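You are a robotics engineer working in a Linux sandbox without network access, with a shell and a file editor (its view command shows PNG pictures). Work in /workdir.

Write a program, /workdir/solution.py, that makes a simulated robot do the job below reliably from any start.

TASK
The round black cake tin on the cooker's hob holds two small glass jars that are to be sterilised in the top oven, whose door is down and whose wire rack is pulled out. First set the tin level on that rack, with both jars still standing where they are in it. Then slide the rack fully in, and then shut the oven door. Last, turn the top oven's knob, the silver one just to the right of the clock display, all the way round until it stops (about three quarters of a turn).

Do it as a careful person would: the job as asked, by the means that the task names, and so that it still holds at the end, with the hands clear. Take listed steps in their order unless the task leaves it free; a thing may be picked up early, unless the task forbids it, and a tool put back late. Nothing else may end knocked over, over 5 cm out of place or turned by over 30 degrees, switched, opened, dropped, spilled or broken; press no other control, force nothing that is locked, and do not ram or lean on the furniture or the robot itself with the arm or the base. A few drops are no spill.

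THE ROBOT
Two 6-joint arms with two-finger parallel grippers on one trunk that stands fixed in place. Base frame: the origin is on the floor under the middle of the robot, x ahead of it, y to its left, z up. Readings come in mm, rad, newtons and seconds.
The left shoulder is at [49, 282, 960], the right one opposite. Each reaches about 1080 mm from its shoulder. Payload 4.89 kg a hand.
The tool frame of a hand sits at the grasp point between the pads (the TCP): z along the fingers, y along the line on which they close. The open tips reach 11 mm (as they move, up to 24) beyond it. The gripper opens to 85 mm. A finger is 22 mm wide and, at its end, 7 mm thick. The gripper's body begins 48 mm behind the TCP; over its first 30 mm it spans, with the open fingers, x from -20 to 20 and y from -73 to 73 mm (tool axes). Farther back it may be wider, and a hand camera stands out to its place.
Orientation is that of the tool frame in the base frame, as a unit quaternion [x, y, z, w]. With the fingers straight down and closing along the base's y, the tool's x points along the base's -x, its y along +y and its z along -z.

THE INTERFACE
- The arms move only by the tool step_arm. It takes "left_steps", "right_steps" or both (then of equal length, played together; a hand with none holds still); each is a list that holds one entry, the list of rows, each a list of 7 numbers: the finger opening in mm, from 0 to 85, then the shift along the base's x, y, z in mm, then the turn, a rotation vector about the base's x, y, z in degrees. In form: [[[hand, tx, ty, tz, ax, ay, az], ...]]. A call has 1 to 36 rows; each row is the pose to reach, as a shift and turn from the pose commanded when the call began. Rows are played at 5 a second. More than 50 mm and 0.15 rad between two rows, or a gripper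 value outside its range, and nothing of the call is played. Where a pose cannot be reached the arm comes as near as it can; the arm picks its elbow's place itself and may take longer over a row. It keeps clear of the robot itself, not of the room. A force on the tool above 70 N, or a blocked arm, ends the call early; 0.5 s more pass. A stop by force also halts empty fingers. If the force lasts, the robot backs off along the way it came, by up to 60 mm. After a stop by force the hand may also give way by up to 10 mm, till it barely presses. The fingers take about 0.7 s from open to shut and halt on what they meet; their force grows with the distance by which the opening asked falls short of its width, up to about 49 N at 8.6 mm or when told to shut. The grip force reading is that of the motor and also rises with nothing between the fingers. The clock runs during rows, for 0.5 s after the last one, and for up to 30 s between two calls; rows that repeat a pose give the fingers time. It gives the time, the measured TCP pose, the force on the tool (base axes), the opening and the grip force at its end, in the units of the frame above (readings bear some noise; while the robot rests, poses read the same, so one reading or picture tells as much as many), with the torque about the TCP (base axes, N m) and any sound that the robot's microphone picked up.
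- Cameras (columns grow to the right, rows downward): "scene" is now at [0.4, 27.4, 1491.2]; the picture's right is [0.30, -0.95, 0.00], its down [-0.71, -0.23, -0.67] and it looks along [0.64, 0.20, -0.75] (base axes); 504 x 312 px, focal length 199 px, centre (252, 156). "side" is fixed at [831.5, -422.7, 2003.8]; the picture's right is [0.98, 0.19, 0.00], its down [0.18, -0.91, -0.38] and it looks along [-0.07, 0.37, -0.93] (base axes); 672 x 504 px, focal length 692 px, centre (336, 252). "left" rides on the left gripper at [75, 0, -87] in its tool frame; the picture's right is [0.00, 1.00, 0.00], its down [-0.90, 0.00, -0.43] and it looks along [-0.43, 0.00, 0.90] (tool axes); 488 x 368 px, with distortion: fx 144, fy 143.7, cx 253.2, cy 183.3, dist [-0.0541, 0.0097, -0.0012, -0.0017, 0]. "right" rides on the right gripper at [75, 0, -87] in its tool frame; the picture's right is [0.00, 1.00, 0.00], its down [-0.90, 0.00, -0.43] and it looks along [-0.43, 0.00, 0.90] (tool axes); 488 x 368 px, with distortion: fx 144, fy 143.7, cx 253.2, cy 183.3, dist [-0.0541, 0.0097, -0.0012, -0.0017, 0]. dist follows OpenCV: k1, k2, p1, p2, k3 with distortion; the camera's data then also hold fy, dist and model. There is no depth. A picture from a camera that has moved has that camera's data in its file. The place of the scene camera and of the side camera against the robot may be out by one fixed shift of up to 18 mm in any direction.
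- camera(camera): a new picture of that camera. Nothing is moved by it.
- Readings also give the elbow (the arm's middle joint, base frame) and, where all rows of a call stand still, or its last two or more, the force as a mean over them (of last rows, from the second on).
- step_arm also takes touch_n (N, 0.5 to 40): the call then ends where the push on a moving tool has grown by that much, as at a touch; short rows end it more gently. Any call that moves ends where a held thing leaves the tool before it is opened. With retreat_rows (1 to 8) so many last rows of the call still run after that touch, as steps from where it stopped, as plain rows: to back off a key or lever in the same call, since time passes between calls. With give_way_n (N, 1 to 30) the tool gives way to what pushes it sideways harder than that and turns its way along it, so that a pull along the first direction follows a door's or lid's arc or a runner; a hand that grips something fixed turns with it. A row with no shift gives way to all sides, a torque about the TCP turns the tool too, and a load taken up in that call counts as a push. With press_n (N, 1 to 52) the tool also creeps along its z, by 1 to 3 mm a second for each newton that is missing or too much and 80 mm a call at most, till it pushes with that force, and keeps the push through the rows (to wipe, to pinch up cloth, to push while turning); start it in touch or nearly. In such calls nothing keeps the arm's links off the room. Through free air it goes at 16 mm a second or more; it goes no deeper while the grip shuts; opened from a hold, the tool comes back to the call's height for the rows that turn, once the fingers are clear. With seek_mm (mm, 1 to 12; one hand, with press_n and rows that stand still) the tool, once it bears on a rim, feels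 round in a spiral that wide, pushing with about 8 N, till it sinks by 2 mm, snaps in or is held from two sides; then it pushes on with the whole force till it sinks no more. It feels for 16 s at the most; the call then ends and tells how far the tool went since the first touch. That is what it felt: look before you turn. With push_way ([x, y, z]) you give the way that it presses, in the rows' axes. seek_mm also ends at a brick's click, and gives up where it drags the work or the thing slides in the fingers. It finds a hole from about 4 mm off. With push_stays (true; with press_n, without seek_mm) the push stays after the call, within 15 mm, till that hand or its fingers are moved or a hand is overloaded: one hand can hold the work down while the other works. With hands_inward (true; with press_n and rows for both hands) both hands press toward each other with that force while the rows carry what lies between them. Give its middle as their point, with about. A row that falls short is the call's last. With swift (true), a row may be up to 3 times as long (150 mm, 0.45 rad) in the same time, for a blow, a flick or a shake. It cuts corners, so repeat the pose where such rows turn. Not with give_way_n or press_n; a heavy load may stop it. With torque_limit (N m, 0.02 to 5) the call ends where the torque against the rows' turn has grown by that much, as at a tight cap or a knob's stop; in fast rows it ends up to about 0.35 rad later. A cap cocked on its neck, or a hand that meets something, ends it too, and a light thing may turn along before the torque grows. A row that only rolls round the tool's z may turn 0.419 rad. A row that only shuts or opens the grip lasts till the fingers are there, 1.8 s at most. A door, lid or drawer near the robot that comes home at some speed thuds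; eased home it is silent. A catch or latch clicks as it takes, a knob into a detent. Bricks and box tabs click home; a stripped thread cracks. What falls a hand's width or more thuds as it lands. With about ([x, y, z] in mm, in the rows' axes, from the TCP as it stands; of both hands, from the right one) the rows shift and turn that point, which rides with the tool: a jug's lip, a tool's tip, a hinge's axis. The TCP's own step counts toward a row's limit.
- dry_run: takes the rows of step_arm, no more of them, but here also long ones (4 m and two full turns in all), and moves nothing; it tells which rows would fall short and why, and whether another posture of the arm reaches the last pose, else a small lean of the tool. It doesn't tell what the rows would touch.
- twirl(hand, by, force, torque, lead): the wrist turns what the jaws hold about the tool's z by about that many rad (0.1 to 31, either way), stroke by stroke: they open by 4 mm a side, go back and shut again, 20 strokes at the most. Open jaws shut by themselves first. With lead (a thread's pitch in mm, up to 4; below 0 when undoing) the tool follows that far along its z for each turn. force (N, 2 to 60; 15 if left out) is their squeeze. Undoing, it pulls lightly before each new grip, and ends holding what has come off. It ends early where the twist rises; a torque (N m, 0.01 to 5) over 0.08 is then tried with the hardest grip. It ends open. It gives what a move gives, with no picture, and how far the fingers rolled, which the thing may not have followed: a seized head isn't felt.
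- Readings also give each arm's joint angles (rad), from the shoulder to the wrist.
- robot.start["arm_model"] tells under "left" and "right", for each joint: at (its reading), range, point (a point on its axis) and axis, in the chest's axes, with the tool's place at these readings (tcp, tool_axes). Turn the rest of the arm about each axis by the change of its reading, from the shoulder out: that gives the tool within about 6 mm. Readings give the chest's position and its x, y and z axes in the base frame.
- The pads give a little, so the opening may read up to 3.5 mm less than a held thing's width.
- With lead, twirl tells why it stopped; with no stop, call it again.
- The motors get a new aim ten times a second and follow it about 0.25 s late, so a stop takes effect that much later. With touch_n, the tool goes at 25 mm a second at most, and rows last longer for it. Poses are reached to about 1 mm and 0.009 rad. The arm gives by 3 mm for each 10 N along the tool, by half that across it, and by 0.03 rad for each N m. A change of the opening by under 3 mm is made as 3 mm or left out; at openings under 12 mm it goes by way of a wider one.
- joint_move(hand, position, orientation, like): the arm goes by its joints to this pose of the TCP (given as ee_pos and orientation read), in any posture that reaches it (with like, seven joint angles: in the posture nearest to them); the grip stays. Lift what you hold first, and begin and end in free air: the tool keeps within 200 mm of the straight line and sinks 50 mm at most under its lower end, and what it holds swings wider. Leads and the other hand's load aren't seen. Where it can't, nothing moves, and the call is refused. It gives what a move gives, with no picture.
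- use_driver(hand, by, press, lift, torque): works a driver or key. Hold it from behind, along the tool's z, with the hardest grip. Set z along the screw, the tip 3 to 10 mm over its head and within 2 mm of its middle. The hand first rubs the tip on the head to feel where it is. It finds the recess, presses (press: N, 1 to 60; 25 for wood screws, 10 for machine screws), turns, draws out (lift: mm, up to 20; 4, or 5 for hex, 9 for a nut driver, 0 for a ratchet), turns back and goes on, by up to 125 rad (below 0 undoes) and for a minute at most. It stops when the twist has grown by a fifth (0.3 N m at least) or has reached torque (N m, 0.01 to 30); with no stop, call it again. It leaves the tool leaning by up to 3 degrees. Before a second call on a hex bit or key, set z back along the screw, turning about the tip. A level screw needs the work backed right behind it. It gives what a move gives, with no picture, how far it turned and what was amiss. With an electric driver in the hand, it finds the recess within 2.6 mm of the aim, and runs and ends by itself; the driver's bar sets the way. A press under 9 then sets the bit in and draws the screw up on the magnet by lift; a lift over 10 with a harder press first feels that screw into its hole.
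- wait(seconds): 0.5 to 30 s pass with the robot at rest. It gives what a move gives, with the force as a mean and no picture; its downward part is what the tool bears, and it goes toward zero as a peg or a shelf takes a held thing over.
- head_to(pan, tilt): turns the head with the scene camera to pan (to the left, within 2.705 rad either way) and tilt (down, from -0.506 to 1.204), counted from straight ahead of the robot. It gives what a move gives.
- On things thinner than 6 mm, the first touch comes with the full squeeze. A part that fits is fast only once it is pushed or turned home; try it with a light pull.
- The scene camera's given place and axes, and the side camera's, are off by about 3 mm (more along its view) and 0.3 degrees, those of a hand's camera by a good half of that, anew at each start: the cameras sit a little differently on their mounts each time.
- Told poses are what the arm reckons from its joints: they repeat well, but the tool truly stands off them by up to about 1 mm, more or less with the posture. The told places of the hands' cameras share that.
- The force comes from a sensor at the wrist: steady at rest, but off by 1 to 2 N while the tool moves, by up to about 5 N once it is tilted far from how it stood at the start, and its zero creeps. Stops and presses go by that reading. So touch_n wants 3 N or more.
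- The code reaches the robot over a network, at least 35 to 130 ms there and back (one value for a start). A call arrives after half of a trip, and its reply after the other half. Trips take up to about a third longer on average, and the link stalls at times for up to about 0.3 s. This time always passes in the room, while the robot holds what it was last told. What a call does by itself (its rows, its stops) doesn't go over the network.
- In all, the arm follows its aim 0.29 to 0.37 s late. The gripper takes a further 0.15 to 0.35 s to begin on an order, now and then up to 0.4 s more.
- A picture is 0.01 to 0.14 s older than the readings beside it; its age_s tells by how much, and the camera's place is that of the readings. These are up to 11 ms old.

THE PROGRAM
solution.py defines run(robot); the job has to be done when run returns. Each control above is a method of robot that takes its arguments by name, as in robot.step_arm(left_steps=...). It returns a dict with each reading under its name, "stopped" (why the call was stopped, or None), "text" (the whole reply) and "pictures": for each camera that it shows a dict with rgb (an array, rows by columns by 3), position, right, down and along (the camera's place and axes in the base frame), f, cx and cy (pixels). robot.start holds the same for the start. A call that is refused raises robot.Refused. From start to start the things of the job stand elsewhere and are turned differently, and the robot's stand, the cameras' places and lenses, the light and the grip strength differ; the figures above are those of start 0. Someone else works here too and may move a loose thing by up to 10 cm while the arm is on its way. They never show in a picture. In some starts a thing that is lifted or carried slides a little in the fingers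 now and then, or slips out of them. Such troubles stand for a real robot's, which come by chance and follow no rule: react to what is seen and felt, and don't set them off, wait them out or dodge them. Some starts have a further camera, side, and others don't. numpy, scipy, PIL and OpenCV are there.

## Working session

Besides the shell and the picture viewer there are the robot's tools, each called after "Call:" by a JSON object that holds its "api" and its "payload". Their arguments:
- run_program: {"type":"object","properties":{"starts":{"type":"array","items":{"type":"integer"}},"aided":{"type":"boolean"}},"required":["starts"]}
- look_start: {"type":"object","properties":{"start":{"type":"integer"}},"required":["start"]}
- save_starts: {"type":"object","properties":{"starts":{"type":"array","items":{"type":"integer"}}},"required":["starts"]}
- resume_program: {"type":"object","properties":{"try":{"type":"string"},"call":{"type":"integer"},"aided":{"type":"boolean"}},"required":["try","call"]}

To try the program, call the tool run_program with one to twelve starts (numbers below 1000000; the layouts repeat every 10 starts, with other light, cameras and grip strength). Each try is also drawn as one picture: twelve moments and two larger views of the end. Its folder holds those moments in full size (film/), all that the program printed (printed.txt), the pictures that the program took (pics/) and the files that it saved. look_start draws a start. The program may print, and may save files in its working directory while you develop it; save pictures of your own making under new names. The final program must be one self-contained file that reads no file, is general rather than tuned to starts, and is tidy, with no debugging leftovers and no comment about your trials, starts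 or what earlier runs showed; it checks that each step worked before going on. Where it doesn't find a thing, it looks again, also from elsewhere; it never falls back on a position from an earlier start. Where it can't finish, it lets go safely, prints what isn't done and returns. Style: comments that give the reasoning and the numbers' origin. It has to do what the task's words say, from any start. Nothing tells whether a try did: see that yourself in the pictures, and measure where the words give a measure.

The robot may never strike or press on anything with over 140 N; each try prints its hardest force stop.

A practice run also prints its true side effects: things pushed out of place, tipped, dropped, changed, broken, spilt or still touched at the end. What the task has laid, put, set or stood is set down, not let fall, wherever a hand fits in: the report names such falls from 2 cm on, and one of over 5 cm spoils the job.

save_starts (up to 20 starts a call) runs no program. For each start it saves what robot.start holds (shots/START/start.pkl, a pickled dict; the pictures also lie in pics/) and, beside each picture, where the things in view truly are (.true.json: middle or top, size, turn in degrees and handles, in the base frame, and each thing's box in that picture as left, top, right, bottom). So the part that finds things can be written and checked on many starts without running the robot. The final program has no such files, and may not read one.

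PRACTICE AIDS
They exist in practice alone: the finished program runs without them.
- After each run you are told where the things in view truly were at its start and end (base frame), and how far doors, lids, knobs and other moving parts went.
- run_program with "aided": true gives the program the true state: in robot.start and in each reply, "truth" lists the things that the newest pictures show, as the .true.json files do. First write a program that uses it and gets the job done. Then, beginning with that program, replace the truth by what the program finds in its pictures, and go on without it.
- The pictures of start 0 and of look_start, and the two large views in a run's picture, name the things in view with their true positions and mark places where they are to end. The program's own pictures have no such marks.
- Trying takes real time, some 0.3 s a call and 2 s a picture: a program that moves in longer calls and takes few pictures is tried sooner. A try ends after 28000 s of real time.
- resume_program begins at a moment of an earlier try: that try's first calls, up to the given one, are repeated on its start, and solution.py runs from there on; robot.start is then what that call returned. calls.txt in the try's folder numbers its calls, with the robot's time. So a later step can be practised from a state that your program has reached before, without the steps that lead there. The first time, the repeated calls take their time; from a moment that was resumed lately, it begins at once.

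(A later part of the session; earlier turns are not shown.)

```bash
cd /workdir && sed -n 1,420p solution.py
```

```text
"""Sets the cake tin on the oven's rack, slides the rack in, shuts the door and turns the oven on.

The head finds the cooker and a hand's camera sharpens that. Every later place follows from the
cooker's measures and is looked at again from close by before it is touched. For each step, the
arm, the wrist's posture and the way of holding are those that leave the most room.
"""
import itertools

import cv2
import numpy as np
from scipy.ndimage import map_coordinates
from scipy.optimize import minimize
from scipy.spatial.transform import Rotation

UP = np.array([0.0, 0.0, 1.0])

# ---------------------------------------------------------------------------
# The cooker and the tin, as measured on them (mm). The cooker's frame has its
# origin on the floor under the middle of the door's hinge; d points into the
# oven, l to the left, z up. The rack's measures hold while it is pulled out.
# ---------------------------------------------------------------------------
HOB_Z = 911
KNOB_Z, KNOB_D, KNOB_RADIUS = 842, -28, 15.5        # of the knobs' flat faces
KNOB_LS = (245, 175, 105, 35, -175, -245)           # the clock fills the gap after the fourth
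OVEN_KNOB_L = KNOB_LS[4]
KNOB_TURN = 280                                     # degrees from off to the stop, clockwise
HINGE_Z, DOOR_LENGTH, DOOR_HALF_WIDTH = 552, 234, 281
DOOR_FACE = 11                                      # from the hinge's plane to the door's outer face
WIRE_Z, RACK_Z = 607, 610                           # the middle and the top of the rack's wires
RACK_FRONT_D, RACK_HALF_WIDTH, RACK_TRAVEL = -206, 235, 260
HANDLE_D = -234                                     # the wire loop at the rack's front, 160 mm wide
TIN_RADIUS, TIN_HEIGHT = 104.5, 75                  # over its rolled rim
JAR_RADIUS, JAR_TOP = 27, 72                        # the jar's mouth, above the tin's foot


class Failed(Exception):
    """A step could not be done; the message says why."""


def unit(v):
    return np.asarray(v, float) / np.linalg.norm(v)


def turn(axis, degrees):
    return Rotation.from_rotvec(unit(axis) * degrees, degrees=True).as_matrix()


def heading(degrees):
    return turn(UP, degrees)[:, 0]


def grid(*ranges):
    return np.stack(np.meshgrid(*ranges), -1).reshape(-1, len(ranges))


def polyline(points, step):
    """Points along a chain of straight lines, at most step apart."""
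    points = np.asarray(points, float)
    legs = [np.linspace(a, b, int(np.linalg.norm(b - a) / step) + 1, endpoint=False)
            for a, b in zip(points[:-1], points[1:])]
    return np.vstack(legs + [points[-1]])


class Cooker:
    """Where the cooker stands (x, y, yaw in rad), and how its moving parts stand."""

    def __init__(self, x, y, yaw):
        self.origin, self.yaw, self.axes = np.array([x, y, 0.0]), yaw, turn(UP, np.degrees(yaw))
        self.inward = self.axes[:, 0]
        self.door = 2.0         # degrees above level: 2 is down, 90 is shut
        self.rack_in = 0.0      # mm that the rack has been pushed in

    @property
    def pose(self):
        return np.append(self.origin[:2], self.yaw)

    def to_base(self, points):
        return np.asarray(points, float) @ self.axes.T + self.origin

    def from_base(self, points):
        return (np.asarray(points, float) - self.origin) @ self.axes

    def tool(self, pitch, yaw=0, roll=0):
        """Tool axes that face the cooker, pitch degrees below level; at roll 0 the camera is underneath."""
        return self.axes @ turn(UP, yaw) @ turn([0, 1, 0], 90 + pitch) @ turn(UP, roll)


# ---------------------------------------------------------------------------
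# Kinematics. The lengths and ranges are those of robot.start["arm_model"],
# turned back to zero readings; the left arm is the right one's mirror image.
# The joints are pan, lift, elbow, pitch, bend and roll. A wrist with a
# negative bend is called flipped: that is the second way to the same pose.
# ---------------------------------------------------------------------------
SHOULDER = np.array([60.0, -420.0, 960.0])
UPPER_ARM, FOREARM, WRIST_SIDE, WRIST_LINK, HAND = 425, 392, 134, 100, 242
LIMITS = np.radians([[-170, 170], [-95, 112], [2, 164], [-66, 273], [-170, 170], [-175, 175]])
MIRROR = {"right": np.ones(3), "left": np.array([1.0, -1.0, 1.0])}


def inverse(side, points, axes, flipped):
    """Joint angles for tool poses; NaN where out of reach."""
    points = np.atleast_2d(points) * MIRROR[side]
    axes = np.broadcast_to(axes, (len(points), 3, 3))
    x, z = axes[:, :, 0] * MIRROR[side], axes[:, :, 2] * MIRROR[side]
    wrist = points - HAND * z - SHOULDER
    with np.errstate(invalid="ignore", divide="ignore"):
        pan = np.arctan2(wrist[:, 1], wrist[:, 0]) - np.arcsin(WRIST_SIDE / np.hypot(*wrist[:, :2].T))
        out = np.stack([np.cos(pan), np.sin(pan), 0 * pan], 1)
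        across = np.cross(UP, out)
        bend = np.arccos((z * across).sum(1)) * (-1 if flipped else 1)
        link = np.cross(z, across) / np.sin(bend)[:, None]
        end = wrist - WRIST_LINK * link
        reach, rise = (end * out).sum(1), end[:, 2]
        elbow = np.arccos((reach ** 2 + rise ** 2 - UPPER_ARM ** 2 - FOREARM ** 2) / (2 * UPPER_ARM * FOREARM))
        lift = np.arctan2(reach, rise) - np.arctan2(FOREARM * np.sin(elbow), UPPER_ARM + FOREARM * np.cos(elbow))
        pitch = lift + elbow + np.arctan2(link[:, 2], (link * out).sum(1))
        middle = LIMITS[3].mean()
        pitch = (pitch - middle + np.pi) % (2 * np.pi) + middle - np.pi
        roll = np.arctan2((np.cross(x, link) * z).sum(1), -(link * x).sum(1))
    return np.stack([pan, lift, elbow, pitch, bend, roll], 1)


def forward(side, joints):
    """Tool poses for joint angles, and balls (middles, radii by part) that fill the arm's shape."""
    pan, lift, elbow, pitch, bend, roll = np.atleast_2d(joints).T[:, :, None]
    out = np.hstack([np.cos(pan), np.sin(pan), 0 * pan])
    across = np.cross(UP, out)
    knee = SHOULDER + UPPER_ARM * (np.sin(lift) * out + np.cos(lift) * UP)
    end = knee + FOREARM * (np.sin(lift + elbow) * out + np.cos(lift + elbow) * UP)
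    link = np.cos(pitch - lift - elbow) * out + np.sin(pitch - lift - elbow) * UP
    z = np.cos(bend) * across - np.sin(bend) * np.cross(link, across)
    x = -np.cos(roll) * link - np.sin(roll) * np.cross(z, link)
    root, knee, end, across, link, x, z = (v * MIRROR[side] for v in (SHOULDER + 0 * z, knee, end, across, link, x, z))
    y = np.cross(z, x)
    wrist = end + WRIST_SIDE * across + WRIST_LINK * link
    tcp = wrist + HAND * z

    def tube(a, b, count, radius):
        return [(a + (b - a) * t, radius) for t in np.linspace(0, 1, count)]

    # The links' thickness is measured on the robot; the hand's is from the gripper's and camera's data.
    parts = {
        "root": [(root, 62), (root - 100 * UP, 70)],
        "upper": tube(root + 138 * across, knee + 138 * across, 8, 56) + tube(knee, knee + 70 * across, 2, 58),
        "fore": tube(knee + 7 * across, end + 7 * across, 9, 43)[1:],
        "wrist": (tube(end - 15 * across, end + 70 * across, 2, 43) + tube(wrist - 115 * link, wrist - 50 * link, 2, 42)
                  + tube(wrist - 20 * z, wrist + 65 * z, 3, 43)),
        "hand": (tube(tcp - 135 * z, tcp - 95 * z, 2, 42) + tube(tcp - 60 * z - 50 * y, tcp - 60 * z + 50 * y, 3, 22)
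                 + [(tcp + 75 * x - 92 * z, 30)]),
        "fingers": tube(tcp - 40 * y, tcp + 40 * y, 3, 20),
    }
    balls = {name: (np.stack([c for c, _ in part], 1), np.array([r for _, r in part], float))
             for name, part in parts.items()}
    return tcp, np.stack([x, y, z], 2), balls


def box_distance(points, low, high):
    outside = np.maximum(np.array(low) - points, points - np.array(high))
    return np.linalg.norm(np.maximum(outside, 0), axis=-1) + np.minimum(outside.max(-1), 0)


def gather(balls, names):
    return np.concatenate([balls[n][0] for n in names], 1), np.concatenate([balls[n][1] for n in names])


def gap_between(one, other):
    (a, ra), (b, rb) = one, other
    return (np.linalg.norm(a[:, :, None] - b[:, None], axis=-1) - ra[:, None] - rb).min((1, 2))


def joint_room(joints):
    """Degrees left to the nearest joint stop, stretched elbow or straight wrist along a tool path."""
    if np.isnan(joints).any() or np.abs(np.diff(joints, axis=0)).max(initial=0) > 1:
        return -np.inf      # out of reach, or a joint would have to jump round to the other end of its range
    stops = np.minimum(joints - LIMITS[:, 0], LIMITS[:, 1] - joints).min()
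    return np.degrees(min(stops, joints[:, 2].min() - 0.15, np.abs(joints[:, 4]).min() - 0.2))


def wrist_ahead(joints):
    """Whether the wrist stays well ahead of the pan axis; over it, a tool pose would not settle the pan."""
    _, lift, elbow, pitch = joints.T[:4]
    reach = UPPER_ARM * np.sin(lift) + FOREARM * np.sin(lift + elbow) + WRIST_LINK * np.cos(pitch - lift - elbow)
    return (reach > 100).all()


class Arm:
    """One arm: its readings, its clearance from the room, and its moves."""

    def __init__(self, rig, side):
        self.rig, self.side = rig, side
        self.grip = 85.0

    def read(self, name):
        return np.array(self.rig.reply[f"{self.side}_{name}"], float)

    @property
    def position(self):
        return self.read("ee_pos")

    @property
    def axes(self):
        return Rotation.from_quat(self.read("orientation")).as_matrix()

    @property
    def joints(self):
        return np.delete(self.read("joint angles"), 2)      # the third reading is no joint on this arm

    @property
    def flipped(self):
        return self.joints[4] < 0

    @property
    def other(self):
        return self.rig.arms["left" if self.side == "right" else "right"]

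    def parked(self, bend=90):
        """Drawn back and turned outward, with the hand above worktop height and out of the head's view."""
        return np.radians([-25, -20, 110, 103, -bend if self.flipped else bend, 0])

    def clearance(self, joints, beside, working=False, door=None, rack_in=None):
        """For each posture, the gaps (mm) to each part of the kitchen and the robot; the other arm is at beside.

        Working fingers may touch things. A hand that is only on its way also keeps out of all the
        space where the tin can stand, since somebody may have moved it.
        """
        cooker = self.rig.cooker
        balls = forward(self.side, joints)[2]
        middles, radii = gather(balls, ["upper", "fore", "wrist", "hand"] + ([] if working else ["fingers"]))
        gaps = [box_distance(middles, (-200, -540, 760), (165, 540, 800)),      # the plate under the arms
                box_distance(middles, (-90, -90, 0), (90, 90, 1560))]           # the trunk and the head
        if cooker is None:
            gaps.append(box_distance(middles, (300, -3000, 0), (3000, 3000, HOB_Z + TIN_HEIGHT)))
        else:
            p = cooker.from_base(middles)
            rack_in = cooker.rack_in if rack_in is None else rack_in
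            load = 0 if working else TIN_HEIGHT
            gaps += [box_distance(p, low, high) for low, high in (
                ((-12, -300, 790), (700, 300, HOB_Z + load)),                   # control panel and hob
                ((-32, -263, 825), (0, 263, 860)),                              # knobs
                ((0, -300, 0), (700, 300, 560)),                                # lower oven
                ((-35, 300, 0), (700, 3000, HOB_Z)),                            # cupboards with their handles
                ((-35, -3000, 0), (700, -300, HOB_Z)),
                ((0, 245, 0), (700, 300, HOB_Z)),                               # the oven's side walls
                ((0, -300, 0), (700, -245, HOB_Z)),
                ((180, 420, 0), (700, 3000, 1250)),                             # things kept on the worktop
                ((-3000, -3000, 0), (-1100, -150, 2200)),                       # fridge and tall cupboard opposite
                ((HANDLE_D - 4 + rack_in, -240, 600), (450, 240, RACK_Z)),      # rack
                ((RACK_FRONT_D + rack_in, -240, 600), (450, 240, RACK_Z + load)))]
            angle = np.radians(np.reshape(cooker.door if door is None else door, (-1, 1)))
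            d, up = p[..., 0], p[..., 2] - HINGE_Z
            on_door = np.stack([up * np.sin(angle) - d * np.cos(angle), p[..., 1],
                                d * np.sin(angle) + up * np.cos(angle)], -1)
            gaps += [box_distance(on_door, (0, -DOOR_HALF_WIDTH, -12), (DOOR_LENGTH, DOOR_HALF_WIDTH, 12)),
                     box_distance(on_door, (184, -250, -55), (204, 250, 0))]    # the door's handle
        others = forward(self.other.side, beside)[2]
        return np.column_stack([
            *(np.array(gaps) - radii).min(2),
            gap_between(gather(balls, ["root", "upper"]), gather(balls, ["wrist", "hand", "fingers"])),
            gap_between(balls["fore"], gather(balls, ["hand", "fingers"])),
            gap_between((middles, radii), gather(others, others))])

    def rate(self, poses, flipped, **state):
        """How roomy a tool path is: its least gap in mm, with a degree of joint room counted as 2 mm."""
        joints = inverse(self.side, *zip(*poses), flipped)
        room = 2 * joint_room(joints)
        return min(room, self.clearance(joints, self.other.parked(), **state).min()) if room > 0 else -np.inf

    def play(self, rows, **options):
        """Plays rows of shift and turn; returns why it stopped early, or None.

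        The last row is repeated, so that the arm comes to rest and the force is read as a mean.
        """
        rows = [[float(v) for v in (self.grip, *row)] for row in [*rows, rows[-1]]]
        return self.rig.call("step_arm", **{f"{self.side}_steps": [rows]}, **options)["stopped"]

    def follow(self, poses, **options):
        """Plays one row for each pose (point, axes), in calls of up to 35."""
        for first in range(0, len(poses), 35):
            here, held = self.position, self.axes
            stopped = self.play([[*(point - here), *Rotation.from_matrix(axes @ held.T).as_rotvec(degrees=True)]
                                 for point, axes in poses[first:first + 35]], **options)
            if stopped:
                return stopped
        return None

    def move(self, point, axes=None, step=15, ease=False, **options):
        """A straight move, step mm a row; with ease it speeds up and slows down gradually."""
        here, held = self.position, self.axes
        twist = Rotation.from_matrix((held if axes is None else axes) @ held.T).as_rotvec()
        count = max(np.linalg.norm(point - here) / step, np.linalg.norm(twist) / 0.12)
        shares = np.linspace(0, 1, int(count * (np.pi / 2 if ease else 1)) + 2)[1:]
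        if ease:
            shares = (1 - np.cos(np.pi * shares)) / 2
        return self.follow([(here + s * (point - here), Rotation.from_rotvec(s * twist).as_matrix() @ held)
                            for s in shares], **options)

    def back_off(self, distance):
        self.move(self.position - distance * self.axes[:, 2], step=10)

    def roll(self, degrees, step, **options):
        """Turns the tool about its own z, clockwise as it looks, step degrees a row."""
        angles = np.linspace(0, degrees, int(np.ceil(abs(degrees) / step)) + 1)[1:]
        return self.play([[0, 0, 0, *(angle * self.axes[:, 2])] for angle in angles], **options)

        """Returns the opening at which the fingers came to rest."""
        if opening != self.grip:
            self.grip = opening
            self.play([np.zeros(6)])
        return float(self.read("opening"))

    def route(self, goal):
        """Postures that lead to the goal through free air: straight in joint space, or else by two
        trees of random postures that grow from both ends till they meet, with the corners then cut."""
        start, beside = self.joints, self.other.joints
        ends = self.clearance(np.array([start, goal]), beside)

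        def free(a, b):
            path = polyline([a, b], 0.04)
            # 45 mm are kept, for the arm's lag rounds off corners; less only near an end that has less.
            need = np.minimum(45, np.minimum(ends[0] - 3 + 40 * np.abs(path - start).max(1, keepdims=True),
                                             ends[1] - 3 + 40 * np.abs(path - goal).max(1, keepdims=True)))
            return wrist_ahead(path) and all((self.clearance(path[::n], beside) > need[::n]).all() for n in (5, 1))

        def nearest(tree, posture):
            return min(tree, key=lambda branch: np.linalg.norm(branch[-1] - posture))

        if free(start, goal):
            return [start, goal]
        # The upper arm does not lean far back, where nothing has been seen, and the wrist does not turn over.
        low, high = np.radians([[-100, -35, 20, -55, 20, -165], [60, 100, 155, 260, 155, 165]])
        chance, trees = np.random.default_rng(0), ([[start]], [[goal]])
        for count in range(3000):
            aim = chance.uniform(low, high) * (1, 1, 1, 1, np.sign(goal[4]), 1)
            branch = nearest(trees[count % 2], aim)
            way = aim - branch[-1]
            branch = branch + [branch[-1] + way * min(1, chance.uniform(0.1, 0.8) / np.linalg.norm(way))]
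            if free(*branch[-2:]):
                trees[count % 2].append(branch)
                meeting = nearest(trees[1 - count % 2], branch[-1])
                if free(branch[-1], meeting[-1]):
                    break
        else:
            raise Failed(f"the {self.side} arm has no free way to its next place")
        path = polyline(meeting + branch[::-1] if count % 2 else branch + meeting[::-1], 0.1)
        for _ in range(60):
            a, b = np.sort(chance.choice(len(path), 2, replace=False))
            if free(path[a], path[b]):
                path = np.vstack([path[:a], polyline(path[[a, b]], 0.1), path[b + 1:]])
        return path

    def travel(self, goal):
        """Goes to a posture through free air. It does so by rows, as joint_move does not heed the room."""
        if (goal[4] < 0) != self.flipped:
            self.turn_wrist_over()
        if np.abs(self.joints - goal).max() < 0.01:
            return
        for _ in range(2):
            path = polyline(self.route(goal), 0.005)
            points, axes, _ = forward(self.side, path)
            # A row may take 50 mm and 0.15 rad; at 0.08 rad a call stays under half a turn.
            shares = np.maximum(np.linalg.norm(np.diff(points, axis=0), axis=1) / 40,
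                                np.linalg.norm(np.diff(axes, axis=0), axis=(1, 2)) / np.sqrt(2) / 0.08)
            shares = np.maximum(shares, np.abs(np.diff(path, axis=0)).max(1) / 0.12)
            rows = [*np.flatnonzero(np.diff(np.floor(np.cumsum(shares)))) + 1, -1]
            stopped = self.follow(list(zip(points[rows], axes[rows])))
            if stopped:
                raise Failed(f"the {self.side} arm was stopped on its way: {stopped}")
            if np.abs(self.joints - goal).max() < 0.1:
                return
        raise Failed(f"the {self.side} arm did not get to its place")

    def turn_wrist_over(self):
        """Rows cannot lead through the straight wrist, so joint_move does that bit, in the free air of the
        parking place. With the pitch in the middle of its range, no other posture reaches that pose."""
        self.travel(self.parked(bend=20))
        goal = self.parked(bend=-20)
        point, axes, _ = forward(self.side, goal)
        self.rig.call("joint_move", hand=self.side, position=point[0].tolist(), like=np.insert(goal, 2, 0).tolist(),
                      orientation=Rotation.from_matrix(axes[0]).as_quat().tolist())
        if np.abs(self.joints - goal).max() > 0.1:
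            raise Failed(f"the {self.side} wrist did not turn over")

    def go_to_work(self, pose, flipped, opening):
        """Parks the other arm, then travels to a pose with the fingers at that opening."""
        self.other.travel(self.other.parked())
        self.rig.busy = self
        self.set_grip(opening)
        self.travel(inverse(self.side, *pose, flipped)[0])


class Rig:
    """The robot with its newest readings, and the cooker once it has been found."""

    def __init__(self, robot):
        self.robot, self.reply, self.cooker = robot, robot.start, None
        self.arms = {side: Arm(self, side) for side in ("left", "right")}
        self.busy = self.arms["right"]      # the arm that worked last

    def call(self, control, **arguments):
        try:
            self.reply = getattr(self.robot, control)(**arguments)
        except self.robot.Refused as refusal:
            raise Failed(f"{control} was refused: {refusal}") from refusal
        return self.reply

    def picture(self, camera):
        return self.robot.camera(camera=camera)["pictures"][camera]

    def choose(self, ways, path, **state):
        """The best (arm, flipped, way) for a job, or None. ways lists (cost, way); path(*way) gives its poses.

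        The cost of a way, of changing arms and of turning a wrist over is set against the room (mm)
        that is left, of which 30 is plenty and 8 is the least that covers the cameras' errors.
        """
        best, best_score = None, -np.inf
        for cost, way in sorted(ways, key=lambda option: option[0]):
            if 30 - cost <= best_score:
                break
            poses = path(*way)
```

Call:
{"api": "run_program", "payload": {"starts": [100,101,102,103,104,105,106,107,108,109]}}

```text
start 100: the program ran to its end; ended at 346 s after 140 calls; force stops 0; side effects: none; picture: runs/022_start100/film.png
truly, at the start (base frame, mm): cake tin middle [966.0, 151.0, 948.0], turned -135.0 degrees; top oven rack top [806.0, 113.0, 610.0], turned -45.0 degrees; top oven rack middle [805.0, 112.0, 606.0], slid to 260.0 (shut 0.0, open 260.0); top oven door middle [720.0, 27.0, 553.0], turned to 88.0 degrees (shut 0.0, open 88.0); top oven knob middle [911.0, -30.0, 842.0], turned to -0.0 degrees (shut 0.0, open 280.0); front left ring knob middle [614.0, 267.0, 842.0], turned to -0.0 degrees (shut 0.0, open 200.0); front right ring knob middle [663.0, 218.0, 842.0], turned to -0.0 degrees (shut 0.0, open 200.0); rear left ring knob middle [713.0, 168.0, 842.0], turned to -0.0 degrees (shut 0.0, open 200.0); rear right ring knob middle [762.0, 119.0, 842.0], turned to -0.0 degrees (shut 0.0, open 200.0); yoghurt jar middle [943.0, 174.0, 949.0], turned -135.0 degrees
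truly, at the end (base frame, mm): cake tin middle [986.0, 292.0, 647.0], turned -136.0 degrees; top oven rack top [990.0, 297.0, 610.0], turned -45.0 degrees; top oven rack middle [989.0, 296.0, 606.0], slid to -0.0 (shut 0.0, open 260.0); top oven door middle [802.0, 109.0, 670.0], turned to 0.0 degrees (shut 0.0, open 88.0); top oven knob middle [911.0, -30.0, 842.0], turned to 280.0 degrees (shut 0.0, open 280.0); socket tower middle [523.0, 778.0, 1031.0], turned -75.0 degrees; front left ring knob middle [614.0, 267.0, 842.0], turned to -0.0 degrees (shut 0.0, open 200.0); telephone box middle [721.0, 764.0, 1052.0], turned -115.0 degrees; end unit drawer middle [581.0, 637.0, 772.0], slid to 0.0 (shut 0.0, open 450.0); front right ring knob middle [663.0, 218.0, 842.0], turned to -0.0 degrees (shut 0.0, open 200.0); socket tower cord middle [776.0, 711.0, 925.0]; charging lead middle [364.0, 767.0, 834.0]
truly, parts that move: top oven rack slides from 0 (shut) to 260 (open) mm: 260 at the start, -0 to 260 on the way, -0 at the end; top oven door turns from 0 (shut) to 88 (open) degrees: 88 at the start, -0 to 88 on the way, 0 at the end; top oven knob turns from 0 (shut) to 280 (open) degrees: -0 at the start, -0 to 280 on the way, 280 at the end; front left ring knob turns from 0 (shut) to 200 (open) degrees: -0 at the start, -0 to -0 on the way, -0 at the end; front right ring knob turns from 0 (shut) to 200 (open) degrees: -0 at the start, -0 to -0 on the way, -0 at the end; rear left ring knob turns from 0 (shut) to 200 (open) degrees: -0 at the start, -0 to -0 on the way, -0 at the end; rear right ring knob turns from 0 (shut) to 200 (open) degrees: -0 at the start, -0 to -0 on the way, -0 at the end; end unit drawer slides from 0 (shut) to 450 (open) mm: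 0 at the start, 0 to 0 on the way, 0 at the end
The tin is in the oven, the door is shut and the knob is at its stop.

start 101: the program ran to its end; ended at 201 s after 63 calls; force stops 0; side effects: none; picture: runs/022_start101/film.png
truly, at the start (base frame, mm): cake tin middle [790.0, -483.0, 948.0], turned 180.0 degrees; top oven rack top [650.0, -390.0, 610.0], turned -90.0 degrees; top oven rack middle [649.0, -390.0, 606.0], slid to 260.0 (shut 0.0, open 260.0); top oven door middle [529.0, -390.0, 553.0], turned to 88.0 degrees (shut 0.0, open 88.0); top oven knob middle [623.0, -565.0, 842.0], turned to 0.0 degrees (shut 0.0, open 280.0); front left ring knob middle [623.0, -145.0, 842.0], turned to -0.0 degrees (shut 0.0, open 200.0); front right ring knob middle [623.0, -215.0, 842.0], turned to -0.0 degrees (shut 0.0, open 200.0); main oven knob middle [622.0, -635.0, 842.0], turned to -0.0 degrees (shut 0.0, open 280.0); rear left ring knob middle [623.0, -285.0, 842.0], turned to -0.0 degrees (shut 0.0, open 200.0); yoghurt jar middle [790.0, -515.0, 949.0], turned 180.0 degrees; rear right ring knob middle [623.0, -355.0, 842.0], turned to -0.0 degrees (shut 0.0, open 200.0); yoghurt jar middle [790.0, -451.0, 949.0], turned 180.0 degrees
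truly, at the end (base frame, mm): cake tin middle [878.0, -385.0, 647.0], turned -178.0 degrees; top oven rack middle [909.0, -390.0, 606.0], slid to -0.0 (shut 0.0, open 260.0); top oven door middle [644.0, -390.0, 670.0], turned to 0.0 degrees (shut 0.0, open 88.0); top oven knob middle [623.0, -565.0, 842.0], turned to 280.0 degrees (shut 0.0, open 280.0)
truly, parts that move: top oven rack slides from 0 (shut) to 260 (open) mm: 260 at the start, -0 to 260 on the way, -0 at the end; top oven door turns from 0 (shut) to 88 (open) degrees: 88 at the start, -0 to 88 on the way, 0 at the end; top oven knob turns from 0 (shut) to 280 (open) degrees: 0 at the start, 0 to 280 on the way, 280 at the end; front left ring knob turns from 0 (shut) to 200 (open) degrees: -0 at the start, -0 to -0 on the way, -0 at the end; front right ring knob turns from 0 (shut) to 200 (open) degrees: -0 at the start, -0 to -0 on the way, -0 at the end; main oven knob turns from 0 (shut) to 280 (open) degrees: -0 at the start, -0 to -0 on the way, -0 at the end; rear left ring knob turns from 0 (shut) to 200 (open) degrees: -0 at the start, -0 to -0 on the way, -0 at the end; rear right ring knob turns from 0 (shut) to 200 (open) degrees: -0 at the start, -0 to -0 on the way, -0 at the end
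The tin is in the oven, the door is shut and the knob is at its stop.

start 102: the program ran to its end; ended at 247 s after 87 calls; force stops 0; side effects: none; picture: runs/022_start102/film.png
truly, at the start (base frame, mm): cake tin middle [1025.0, 205.0, 948.0], turned -135.0 degrees; top oven rack top [771.0, 148.0, 610.0], turned -45.0 degrees; top oven rack middle [770.0, 148.0, 606.0], slid to 260.0 (shut 0.0, open 260.0); top oven door middle [685.0, 63.0, 553.0], turned to 88.0 degrees (shut 0.0, open 88.0); top oven knob middle [875.0, 5.0, 842.0], turned to 0.0 degrees (shut 0.0, open 280.0); front left ring knob middle [578.0, 302.0, 842.0], turned to -0.0 degrees (shut 0.0, open 200.0); front right ring knob middle [628.0, 253.0, 842.0], turned to 0.0 degrees (shut 0.0, open 200.0); rear left ring knob middle [677.0, 203.0, 842.0], turned to -0.0 degrees (shut 0.0, open 200.0); rear right ring knob middle [727.0, 154.0, 842.0], turned to -0.0 degrees (shut 0.0, open 200.0)
truly, at the end (base frame, mm): cake tin middle [950.0, 328.0, 647.0], turned -132.0 degrees; top oven rack middle [954.0, 332.0, 606.0], slid to -0.0 (shut 0.0, open 260.0); top oven door middle [767.0, 144.0, 670.0], turned to 0.0 degrees (shut 0.0, open 88.0); top oven knob middle [875.0, 5.0, 842.0], turned to 280.0 degrees (shut 0.0, open 280.0); front left ring knob middle [578.0, 302.0, 842.0], turned to -0.0 degrees (shut 0.0, open 200.0); socket tower middle [488.0, 813.0, 1031.0], turned -75.0 degrees; front right ring knob middle [628.0, 253.0, 842.0], turned to 0.0 degrees (shut 0.0, open 200.0); telephone box middle [686.0, 799.0, 1052.0], turned -115.0 degrees; end unit drawer middle [545.0, 673.0, 772.0], slid to 0.0 (shut 0.0, open 450.0); socket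 tower cord middle [740.0, 746.0, 925.0]; rear left ring knob middle [677.0, 203.0, 842.0], turned to -0.0 degrees (shut 0.0, open 200.0)
truly, parts that move: top oven rack slides from 0 (shut) to 260 (open) mm: 260 at the start, -0 to 260 on the way, -0 at the end; top oven door turns from 0 (shut) to 88 (open) degrees: 88 at the start, -0 to 88 on the way, 0 at the end; top oven knob turns from 0 (shut) to 280 (open) degrees: 0 at the start, 0 to 280 on the way, 280 at the end; front left ring knob turns from 0 (shut) to 200 (open) degrees: -0 at the start, -0 to -0 on the way, -0 at the end; front right ring knob turns from 0 (shut) to 200 (open) degrees: 0 at the start, 0 to 0 on the way, 0 at the end; rear left ring knob turns from 0 (shut) to 200 (open) degrees: -0 at the start, -0 to -0 on the way, -0 at the end; rear right ring knob turns from 0 (shut) to 200 (open) degrees: -0 at the start, -0 to -0 on the way, -0 at the end; end unit drawer slides from 0 (shut) to 450 (open) mm: 0 at the start, 0 to 0 on the way, 0 at the end
The tin is in the oven, the door is shut and the knob is at its stop.

start 103: the program ran to its end; ended at 237 s after 70 calls; force stops 0; side effects: none; picture: runs/022_start103/film.png
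truly, at the start (base frame, mm): cake tin middle [790.0, -580.0, 948.0], turned 180.0 degrees; top oven rack top [650.0, -490.0, 610.0], turned -90.0 degrees; top oven rack middle [649.0, -490.0, 606.0], slid to 260.0 (shut 0.0, open 260.0); top oven door middle [529.0, -490.0, 553.0], turned to 88.0 degrees (shut 0.0, open 88.0); top oven knob middle [622.0, -665.0, 842.0], turned to -0.0 degrees (shut 0.0, open 280.0); rear right ring knob middle [623.0, -455.0, 842.0], turned to -0.0 degrees (shut 0.0, open 200.0); yoghurt jar middle [790.0, -548.0, 949.0], turned 180.0 degrees; yoghurt jar middle [790.0, -612.0, 949.0], turned 180.0 degrees; main oven knob middle [622.0, -735.0, 842.0], turned to -0.0 degrees (shut 0.0, open 280.0); rear left ring knob middle [623.0, -385.0, 842.0], turned to 0.0 degrees (shut 0.0, open 200.0); front left ring knob middle [623.0, -245.0, 842.0], turned to 0.0 degrees (shut 0.0, open 200.0); front right ring knob middle [623.0, -315.0, 842.0], turned to 0.0 degrees (shut 0.0, open 200.0)
truly, at the end (base frame, mm): cake tin middle [879.0, -492.0, 647.0], turned -180.0 degrees; top oven rack middle [909.0, -490.0, 606.0], slid to -0.0 (shut 0.0, open 260.0); top oven door middle [644.0, -490.0, 670.0], turned to 0.0 degrees (shut 0.0, open 88.0); top oven knob middle [622.0, -665.0, 842.0], turned to 280.0 degrees (shut 0.0, open 280.0)
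truly, parts that move: top oven rack slides from 0 (shut) to 260 (open) mm: 260 at the start, -0 to 260 on the way, -0 at the end; top oven door turns from 0 (shut) to 88 (open) degrees: 88 at the start, -0 to 88 on the way, 0 at the end; top oven knob turns from 0 (shut) to 280 (open) degrees: -0 at the start, -0 to 280 on the way, 280 at the end; rear right ring knob turns from 0 (shut) to 200 (open) degrees: -0 at the start, -0 to -0 on the way, -0 at the end; main oven knob turns from 0 (shut) to 280 (open) degrees: -0 at the start, -0 to -0 on the way, -0 at the end; rear left ring knob turns from 0 (shut) to 200 (open) degrees: 0 at the start, 0 to 0 on the way, 0 at the end; front left ring knob turns from 0 (shut) to 200 (open) degrees: 0 at the start, 0 to 0 on the way, 0 at the end; front right ring knob turns from 0 (shut) to 200 (open) degrees: 0 at the start, 0 to 0 on the way, 0 at the end
The tin is in the oven, the door is shut and the knob is at its stop.

start 104: the program ran to its end; ended at 202 s after 71 calls; force stops 0; side effects: none; picture: runs/022_start104/film.png
truly, at the start (base frame, mm): cake tin middle [925.0, 105.0, 948.0], turned -135.0 degrees; top oven rack top [771.0, 148.0, 610.0], turned -45.0 degrees; top oven rack middle [770.0, 148.0, 606.0], slid to 260.0 (shut 0.0, open 260.0); top oven door middle [685.0, 63.0, 553.0], turned to 88.0 degrees (shut 0.0, open 88.0); top oven knob middle [875.0, 5.0, 842.0], turned to 0.0 degrees (shut 0.0, open 280.0); front left ring knob middle [578.0, 302.0, 842.0], turned to -0.0 degrees (shut 0.0, open 200.0); front right ring knob middle [628.0, 253.0, 842.0], turned to -0.0 degrees (shut 0.0, open 200.0); rear left ring knob middle [677.0, 203.0, 842.0], turned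 to -0.0 degrees (shut 0.0, open 200.0); rear right ring knob middle [727.0, 154.0, 842.0], turned to -0.0 degrees (shut 0.0, open 200.0)
truly, at the end (base frame, mm): cake tin middle [953.0, 328.0, 647.0], turned -134.0 degrees; top oven rack middle [954.0, 332.0, 606.0], slid to -0.0 (shut 0.0, open 260.0); top oven door middle [767.0, 144.0, 670.0], turned to 0.0 degrees (shut 0.0, open 88.0); top oven knob middle [875.0, 5.0, 842.0], turned to 280.0 degrees (shut 0.0, open 280.0); front left ring knob middle [578.0, 302.0, 842.0], turned to -0.0 degrees (shut 0.0, open 200.0); socket tower middle [488.0, 813.0, 1031.0], turned -75.0 degrees; front right ring knob middle [628.0, 253.0, 842.0], turned to -0.0 degrees (shut 0.0, open 200.0); telephone box middle [686.0, 799.0, 1052.0], turned -115.0 degrees; end unit drawer middle [545.0, 673.0, 772.0], slid to 0.0 (shut 0.0, open 450.0); socket tower cord middle [740.0, 746.0, 925.0]; rear left ring knob middle [677.0, 203.0, 842.0], turned to -0.0 degrees (shut 0.0, open 200.0)
truly, parts that move: top oven rack slides from 0 (shut) to 260 (open) mm: 260 at the start, -0 to 260 on the way, -0 at the end; top oven door turns from 0 (shut) to 88 (open) degrees: 88 at the start, -0 to 88 on the way, 0 at the end; top oven knob turns from 0 (shut) to 280 (open) degrees: 0 at the start, 0 to 280 on the way, 280 at the end; front left ring knob turns from 0 (shut) to 200 (open) degrees: -0 at the start, -0 to -0 on the way, -0 at the end; front right ring knob turns from 0 (shut) to 200 (open) degrees: -0 at the start, -0 to -0 on the way, -0 at the end; rear left ring knob turns from 0 (shut) to 200 (open) degrees: -0 at the start, -0 to -0 on the way, -0 at the end; rear right ring knob turns from 0 (shut) to 200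 (open) degrees: -0 at the start, -0 to -0 on the way, -0 at the end; end unit drawer slides from 0 (shut) to 450 (open) mm: 0 at the start, 0 to 0 on the way, 0 at the end
The tin is in the oven, the door is shut and the knob is at its stop.

start 105: the program ran to its end; ended at 319 s after 112 calls; force stops 0; side effects: none; picture: runs/022_start105/film.png
truly, at the start (base frame, mm): cake tin middle [998.0, 120.0, 948.0], turned -135.0 degrees; top oven rack top [771.0, 148.0, 610.0], turned -45.0 degrees; top oven rack middle [770.0, 148.0, 606.0], slid to 260.0 (shut 0.0, open 260.0); top oven door middle [685.0, 63.0, 553.0], turned to 88.0 degrees (shut 0.0, open 88.0); top oven knob middle [875.0, 5.0, 842.0], turned to 0.0 degrees (shut 0.0, open 280.0); front left ring knob middle [578.0, 302.0, 842.0], turned to -0.0 degrees (shut 0.0, open 200.0); front right ring knob middle [628.0, 253.0, 842.0], turned to 0.0 degrees (shut 0.0, open 200.0); rear left ring knob middle [677.0, 203.0, 842.0], turned to -0.0 degrees (shut 0.0, open 200.0); rear right ring knob middle [727.0, 154.0, 842.0], turned to -0.0 degrees (shut 0.0, open 200.0)
truly, at the end (base frame, mm): cake tin middle [948.0, 328.0, 647.0], turned -134.0 degrees; top oven rack middle [954.0, 332.0, 606.0], slid to -0.0 (shut 0.0, open 260.0); top oven door middle [767.0, 144.0, 670.0], turned to 0.0 degrees (shut 0.0, open 88.0); top oven knob middle [875.0, 5.0, 842.0], turned to 280.0 degrees (shut 0.0, open 280.0); front left ring knob middle [578.0, 302.0, 842.0], turned to -0.0 degrees (shut 0.0, open 200.0); socket tower middle [488.0, 813.0, 1031.0], turned -75.0 degrees; front right ring knob middle [628.0, 253.0, 842.0], turned to 0.0 degrees (shut 0.0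, open 200.0); telephone box middle [686.0, 799.0, 1052.0], turned -115.0 degrees; end unit drawer middle [545.0, 673.0, 772.0], slid to 0.0 (shut 0.0, open 450.0); socket tower cord middle [740.0, 746.0, 925.0]; rear left ring knob middle [677.0, 203.0, 842.0], turned to -0.0 degrees (shut 0.0, open 200.0)
truly, parts that move: top oven rack slides from 0 (shut) to 260 (open) mm: 260 at the start, -0 to 260 on the way, -0 at the end; top oven door turns from 0 (shut) to 88 (open) degrees: 88 at the start, -0 to 88 on the way, 0 at the end; top oven knob turns from 0 (shut) to 280 (open) degrees: 0 at the start, 0 to 280 on the way, 280 at the end; front left ring knob turns from 0 (shut) to 200 (open) degrees: -0 at the start, -0 to -0 on the way, -0 at the end; front right ring knob turns from 0 (shut) to 200 (open) degrees: 0 at the start, 0 to 0 on the way, 0 at the end; rear left ring knob turns from 0 (shut) to 200 (open) degrees: -0 at the start, -0 to -0 on the way, -0 at the end; rear right ring knob turns from 0 (shut) to 200 (open) degrees: -0 at the start, -0 to -0 on the way, -0 at the end; end unit drawer slides from 0 (shut) to 450 (open) mm: 0 at the start, 0 to 0 on the way, 0 at the end
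The tin is in the oven, the door is shut and the knob is at its stop.

start 106: the program ran to its end; ended at 181 s after 59 calls; force stops 0; side effects: none; picture: runs/022_start106/film.png
truly, at the start (base frame, mm): cake tin middle [958.0, 159.0, 948.0], turned -135.0 degrees; top oven rack top [806.0, 113.0, 610.0], turned -45.0 degrees; top oven rack middle [805.0, 112.0, 606.0], slid to 260.0 (shut 0.0, open 260.0); top oven door middle [720.0, 27.0, 553.0], turned to 88.0 degrees (shut 0.0, open 88.0); top oven knob middle [911.0, -30.0, 842.0], turned to -0.0 degrees (shut 0.0, open 280.0); front left ring knob middle [614.0, 267.0, 842.0], turned to -0.0 degrees (shut 0.0, open 200.0); front right ring knob middle [663.0, 218.0, 842.0], turned to -0.0 degrees (shut 0.0, open 200.0); rear left ring knob middle [713.0, 168.0, 842.0], turned to -0.0 degrees (shut 0.0, open 200.0); rear right ring knob middle [762.0, 119.0, 842.0], turned to -0.0 degrees (shut 0.0, open 200.0)
truly, at the end (base frame, mm): cake tin middle [952.0, 258.0, 647.0], turned -116.0 degrees; top oven rack top [990.0, 297.0, 610.0], turned -45.0 degrees; top oven rack middle [989.0, 296.0, 606.0], slid to 0.0 (shut 0.0, open 260.0); top oven door middle [802.0, 109.0, 670.0], turned to 0.0 degrees (shut 0.0, open 88.0); top oven knob middle [911.0, -30.0, 842.0], turned to 280.0 degrees (shut 0.0, open 280.0); socket tower middle [523.0, 778.0, 1031.0], turned -75.0 degrees; front left ring knob middle [614.0, 267.0, 842.0], turned to -0.0 degrees (shut 0.0, open 200.0); telephone box middle [721.0, 764.0, 1052.0], turned -115.0 degrees; end unit drawer middle [581.0, 637.0, 772.0], slid to 0.0 (shut 0.0, open 450.0); front right ring knob middle [663.0,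 218.0, 842.0], turned to -0.0 degrees (shut 0.0, open 200.0); socket tower cord middle [776.0, 711.0, 925.0]; charging lead middle [364.0, 767.0, 834.0]
truly, parts that move: top oven rack slides from 0 (shut) to 260 (open) mm: 260 at the start, -0 to 260 on the way, 0 at the end; top oven door turns from 0 (shut) to 88 (open) degrees: 88 at the start, -0 to 88 on the way, 0 at the end; top oven knob turns from 0 (shut) to 280 (open) degrees: -0 at the start, -0 to 280 on the way, 280 at the end; front left ring knob turns from 0 (shut) to 200 (open) degrees: -0 at the start, -0 to -0 on the way, -0 at the end; front right ring knob turns from 0 (shut) to 200 (open) degrees: -0 at the start, -0 to -0 on the way, -0 at the end; rear left ring knob turns from 0 (shut) to 200 (open) degrees: -0 at the start, -0 to -0 on the way, -0 at the end; rear right ring knob turns from 0 (shut) to 200 (open) degrees: -0 at the start, -0 to -0 on the way, -0 at the end; end unit drawer slides from 0 (shut) to 450 (open) mm: 0 at the start, 0 to 0 on the way, 0 at the end
The tin is in the oven, the door is shut and the knob is at its stop.

start 107: the program ran to its end; ended at 186 s after 60 calls; force stops 0; side effects: none; picture: runs/022_start107/film.png
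truly, at the start (base frame, mm): cake tin middle [961.0, 227.0, 948.0], turned -135.0 degrees; top oven rack top [806.0, 184.0, 610.0], turned -45.0 degrees; top oven rack middle [805.0, 183.0, 606.0], slid to 260.0 (shut 0.0, open 260.0); top oven door middle [720.0, 98.0, 553.0], turned to 88.0 degrees (shut 0.0, open 88.0); top oven knob middle [911.0, 41.0, 842.0], turned to -0.0 degrees (shut 0.0, open 280.0); front left ring knob middle [614.0, 338.0, 842.0], turned to 0.0 degrees (shut 0.0, open 200.0); front right ring knob middle [663.0, 288.0, 842.0], turned to -0.0 degrees (shut 0.0, open 200.0); rear left ring knob middle [713.0, 239.0, 842.0], turned to -0.0 degrees (shut 0.0, open 200.0); rear right ring knob middle [762.0, 189.0, 842.0], turned to -0.0 degrees (shut 0.0, open 200.0)
truly, at the end (base frame, mm): cake tin middle [951.0, 323.0, 647.0], turned -137.0 degrees; top oven rack top [990.0, 368.0, 610.0], turned -45.0 degrees; top oven rack middle [989.0, 367.0, 606.0], slid to 0.0 (shut 0.0, open 260.0); top oven door middle [802.0, 180.0, 670.0], turned to 0.0 degrees (shut 0.0, open 88.0); top oven knob middle [911.0, 41.0, 842.0], turned to 280.0 degrees (shut 0.0, open 280.0); front left ring knob middle [614.0, 338.0, 842.0], turned to 0.0 degrees (shut 0.0, open 200.0); front right ring knob middle [663.0, 288.0, 842.0], turned to -0.0 degrees (shut 0.0, open 200.0); socket tower middle [523.0, 849.0, 1031.0], turned -75.0 degrees; rear left ring knob middle [713.0, 239.0, 842.0], turned to -0.0 degrees (shut 0.0, open 200.0); larder lower door middle [232.0, -841.0, 1161.0], turned to 0.0 degrees (shut 0.0, open 100.0)
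truly, parts that move: top oven rack slides from 0 (shut) to 260 (open) mm: 260 at the start, -0 to 260 on the way, 0 at the end; top oven door turns from 0 (shut) to 88 (open) degrees: 88 at the start, -0 to 88 on the way, 0 at the end; top oven knob turns from 0 (shut) to 280 (open) degrees: -0 at the start, -0 to 280 on the way, 280 at the end; front left ring knob turns from 0 (shut) to 200 (open) degrees: 0 at the start, 0 to 0 on the way, 0 at the end; front right ring knob turns from 0 (shut) to 200 (open) degrees: -0 at the start, -0 to -0 on the way, -0 at the end; rear left ring knob turns from 0 (shut) to 200 (open) degrees: -0 at the start, -0 to -0 on the way, -0 at the end; rear right ring knob turns from 0 (shut) to 200 (open) degrees: -0 at the start, -0 to -0 on the way, -0 at the end; main oven knob turns from 0 (shut) to 280 (open) degrees: -0 at the start, -0 to -0 on the way, -0 at the end
The tin is in the oven, the door is shut and the knob is at its stop.

start 108: the program ran to its end; ended at 220 s after 74 calls; force stops 0; side effects: none; picture: runs/022_start108/film.png
truly, at the start (base frame, mm): cake tin middle [1063.0, 101.0, 948.0], turned -135.0 degrees; top oven rack top [841.0, 78.0, 610.0], turned -45.0 degrees; top oven rack middle [841.0, 77.0, 606.0], slid to 260.0 (shut 0.0, open 260.0); top oven door middle [756.0, -8.0, 553.0], turned to 88.0 degrees (shut 0.0, open 88.0); top oven knob middle [946.0, -65.0, 842.0], turned to -0.0 degrees (shut 0.0, open 280.0); front left ring knob middle [649.0, 232.0, 842.0], turned to 0.0 degrees (shut 0.0, open 200.0); front right ring knob middle [698.0, 182.0, 842.0], turned to -0.0 degrees (shut 0.0, open 200.0); rear left ring knob middle [748.0, 133.0, 842.0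], turned to -0.0 degrees (shut 0.0, open 200.0); rear right ring knob middle [797.0, 83.0, 842.0], turned to 0.0 degrees (shut 0.0, open 200.0)
truly, at the end (base frame, mm): cake tin middle [1019.0, 257.0, 647.0], turned -135.0 degrees; top oven rack middle [1025.0, 261.0, 606.0], slid to 0.0 (shut 0.0, open 260.0); top oven door middle [837.0, 74.0, 670.0], turned to 0.0 degrees (shut 0.0, open 88.0); top oven knob middle [946.0, -65.0, 842.0], turned to 280.0 degrees (shut 0.0, open 280.0); socket tower middle [558.0, 743.0, 1031.0], turned -75.0 degrees; telephone box middle [756.0, 728.0, 1052.0], turned -115.0 degrees; charging lead middle [399.0, 731.0, 834.0]; front left ring knob middle [649.0, 232.0, 842.0], turned to 0.0 degrees (shut 0.0, open 200.0); end unit drawer middle [616.0, 602.0, 772.0], slid to 0.0 (shut 0.0, open 450.0)
truly, parts that move: top oven rack slides from 0 (shut) to 260 (open) mm: 260 at the start, -0 to 260 on the way, 0 at the end; top oven door turns from 0 (shut) to 88 (open) degrees: 88 at the start, -0 to 88 on the way, 0 at the end; top oven knob turns from 0 (shut) to 280 (open) degrees: -0 at the start, -0 to 280 on the way, 280 at the end; front left ring knob turns from 0 (shut) to 200 (open) degrees: 0 at the start, 0 to 0 on the way, 0 at the end; front right ring knob turns from 0 (shut) to 200 (open) degrees: -0 at the start, -0 to -0 on the way, -0 at the end; rear left ring knob turns from 0 (shut) to 200 (open) degrees: -0 at the start, -0 to -0 on the way, -0 at the end; rear right ring knob turns from 0 (shut) to 200 (open) degrees: 0 at the start, 0 to 0 on the way, 0 at the end; end unit drawer slides from 0 (shut) to 450 (open) mm: 0 at the start, 0 to 0 on the way, 0 at the end
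The tin is in the oven, the door is shut and the knob is at its stop.

start 109: the program ran to its end; ended at 191 s after 60 calls; force stops 0; side effects: none; picture: runs/022_start109/film.png
truly, at the start (base frame, mm): cake tin middle [965.0, 216.0, 948.0], turned -135.0 degrees; top oven rack top [735.0, 184.0, 610.0], turned -45.0 degrees; top oven rack middle [735.0, 183.0, 606.0], slid to 260.0 (shut 0.0, open 260.0); top oven door middle [650.0, 98.0, 553.0], turned to 88.0 degrees (shut 0.0, open 88.0); top oven knob middle [840.0, 41.0, 842.0], turned to -0.0 degrees (shut 0.0, open 280.0); front left ring knob middle [543.0, 338.0, 842.0], turned to -0.0 degrees (shut 0.0, open 200.0); front right ring knob middle [592.0, 288.0, 842.0], turned to 0.0 degrees (shut 0.0, open 200.0); rear left ring knob middle [642.0, 239.0, 842.0], turned to -0.0 degrees (shut 0.0, open 200.0); rear right ring knob middle [691.0, 189.0, 842.0], turned to -0.0 degrees (shut 0.0, open 200.0)
truly, at the end (base frame, mm): cake tin middle [878.0, 326.0, 647.0], turned -137.0 degrees; top oven rack top [919.0, 368.0, 610.0], turned -45.0 degrees; top oven rack middle [919.0, 367.0, 606.0], slid to 0.0 (shut 0.0, open 260.0); top oven door middle [731.0, 180.0, 670.0], turned to 0.0 degrees (shut 0.0, open 88.0); top oven knob middle [840.0, 41.0, 842.0], turned to 280.0 degrees (shut 0.0, open 280.0); front left ring knob middle [543.0, 338.0, 842.0], turned to -0.0 degrees (shut 0.0, open 200.0); front right ring knob middle [592.0, 288.0, 842.0], turned to 0.0 degrees (shut 0.0, open 200.0); socket tower middle [452.0, 849.0, 1031.0], turned -75.0 degrees; rear left ring knob middle [642.0, 239.0, 842.0], turned to -0.0 degrees (shut 0.0, open 200.0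); telephone box middle [650.0, 835.0, 1052.0], turned -115.0 degrees; end unit drawer middle [510.0, 708.0, 772.0], slid to 0.0 (shut 0.0, open 450.0); socket tower cord middle [705.0, 782.0, 925.0]
truly, parts that move: top oven rack slides from 0 (shut) to 260 (open) mm: 260 at the start, -0 to 260 on the way, 0 at the end; top oven door turns from 0 (shut) to 88 (open) degrees: 88 at the start, -0 to 88 on the way, 0 at the end; top oven knob turns from 0 (shut) to 280 (open) degrees: -0 at the start, -0 to 280 on the way, 280 at the end; front left ring knob turns from 0 (shut) to 200 (open) degrees: -0 at the start, -0 to -0 on the way, -0 at the end; front right ring knob turns from 0 (shut) to 200 (open) degrees: 0 at the start, 0 to 0 on the way, 0 at the end; rear left ring knob turns from 0 (shut) to 200 (open) degrees: -0 at the start, -0 to -0 on the way, -0 at the end; rear right ring knob turns from 0 (shut) to 200 (open) degrees: -0 at the start, -0 to -0 on the way, -0 at the end; end unit drawer slides from 0 (shut) to 450 (open) mm: 0 at the start, 0 to 0 on the way, 0 at the end
The tin is in the oven, the door is shut and the knob is at its stop.
```

```bash
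cd /workdir && cmp solution.py final.py && for s in 100 101 102 103 104 105 106 107 108 109; do echo "== $s"; ls runs/022_start$s/pics | grep png | tr '\n' ' '; echo; cat runs/022_start$s/printed.txt; done; head -50 runs/022_start100/calls.txt | cut -c1-200
```

```text
== 100
000_left.png 000_right.png 000_scene.png 000_side.png 005_right.png 007_right.png 013_left.png 034_left.png 048_left.png 052_left.png 065_left.png 067_left.png 086_left.png 100_left.png 105_right.png 119_right.png 121_right.png 135_right.png 138_right.png 160_right.png 162_right.png 
The tin is in the oven, the door is shut and the knob is at its stop.
== 101
000_left.png 000_right.png 000_scene.png 000_side.png 005_right.png 008_right.png 011_right.png 034_right.png 039_right.png 071_right.png 073_right.png 
The tin is in the oven, the door is shut and the knob is at its stop.
== 102
000_left.png 000_right.png 000_scene.png 000_side.png 005_right.png 008_right.png 014_left.png 026_left.png 032_right.png 053_right.png 058_right.png 074_right.png 078_right.png 101_right.png 103_right.png 
The tin is in the oven, the door is shut and the knob is at its stop.
== 103
000_left.png 000_right.png 000_scene.png 000_side.png 011_right.png 019_right.png 022_right.png 045_right.png 055_right.png 082_right.png 084_right.png 
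The tin is in the oven, the door is shut and the knob is at its stop.
== 104
000_left.png 000_right.png 000_scene.png 000_side.png 005_right.png 008_right.png 011_right.png 032_right.png 037_right.png 053_right.png 057_right.png 080_right.png 082_right.png 
The tin is in the oven, the door is shut and the knob is at its stop.
== 105
000_left.png 000_right.png 000_scene.png 000_side.png 005_right.png 007_right.png 013_left.png 025_left.png 030_right.png 047_right.png 065_right.png 081_right.png 083_right.png 103_right.png 108_right.png 129_right.png 131_right.png 
The tin is in the oven, the door is shut and the knob is at its stop.
== 106
000_left.png 000_right.png 000_scene.png 000_side.png 005_right.png 007_right.png 013_left.png 036_left.png 042_right.png 067_right.png 070_right.png 
The tin is in the oven, the door is shut and the knob is at its stop.
== 107
000_left.png 000_right.png 000_scene.png 000_side.png 005_right.png 007_right.png 013_left.png 036_left.png 042_right.png 067_right.png 069_right.png 
The tin is in the oven, the door is shut and the knob is at its stop.
== 108
000_left.png 000_right.png 000_scene.png 000_side.png 005_right.png 007_right.png 014_left.png 026_left.png 033_right.png 056_right.png 061_right.png 085_right.png 087_right.png 
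The tin is in the oven, the door is shut and the knob is at its stop.
== 109
000_left.png 000_right.png 000_scene.png 000_side.png 005_right.png 008_right.png 014_left.png 034_left.png 040_right.png 068_right.png 071_right.png 
The tin is in the oven, the door is shut and the knob is at its stop.
1 2.8 s step_arm
2 4.6 s step_arm
3 8.1 s step_arm
4 8.2 s camera
5 10.8 s step_arm
6 10.8 s camera
7 17.7 s step_arm
8 19.6 s step_arm
9 26.7 s step_arm
10 26.7 s camera
11 28.1 s step_arm
12 32.3 s step_arm
13 33.8 s step_arm
14 35.9 s step_arm
15 37.3 s step_arm
16 38.2 s step_arm
17 39.3 s step_arm
18 40.3 s step_arm
19 41.4 s step_arm
20 42.5 s step_arm
21 43.5 s step_arm
22 44.6 s step_arm
23 45.7 s step_arm
24 46.7 s step_arm
25 49.2 s step_arm
26 51.9 s step_arm
27 51.9 s camera
28 53.9 s step_arm
29 59.8 s step_arm
30 60.8 s step_arm
31 64.3 s step_arm
32 67.0 s step_arm
33 68.2 s step_arm
34 70.5 s step_arm
35 72.3 s step_arm
36 77.4 s step_arm
37 77.4 s camera
38 86.4 s step_arm
39 89.0 s step_arm
40 89.1 s camera
41 90.4 s step_arm
42 94.7 s step_arm
43 96.3 s step_arm
44 98.6 s step_arm
45 99.8 s step_arm
46 100.9 s step_arm
47 102.0 s step_arm
48 104.9 s step_arm
49 107.6 s step_arm
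50 107.6 s camera
```

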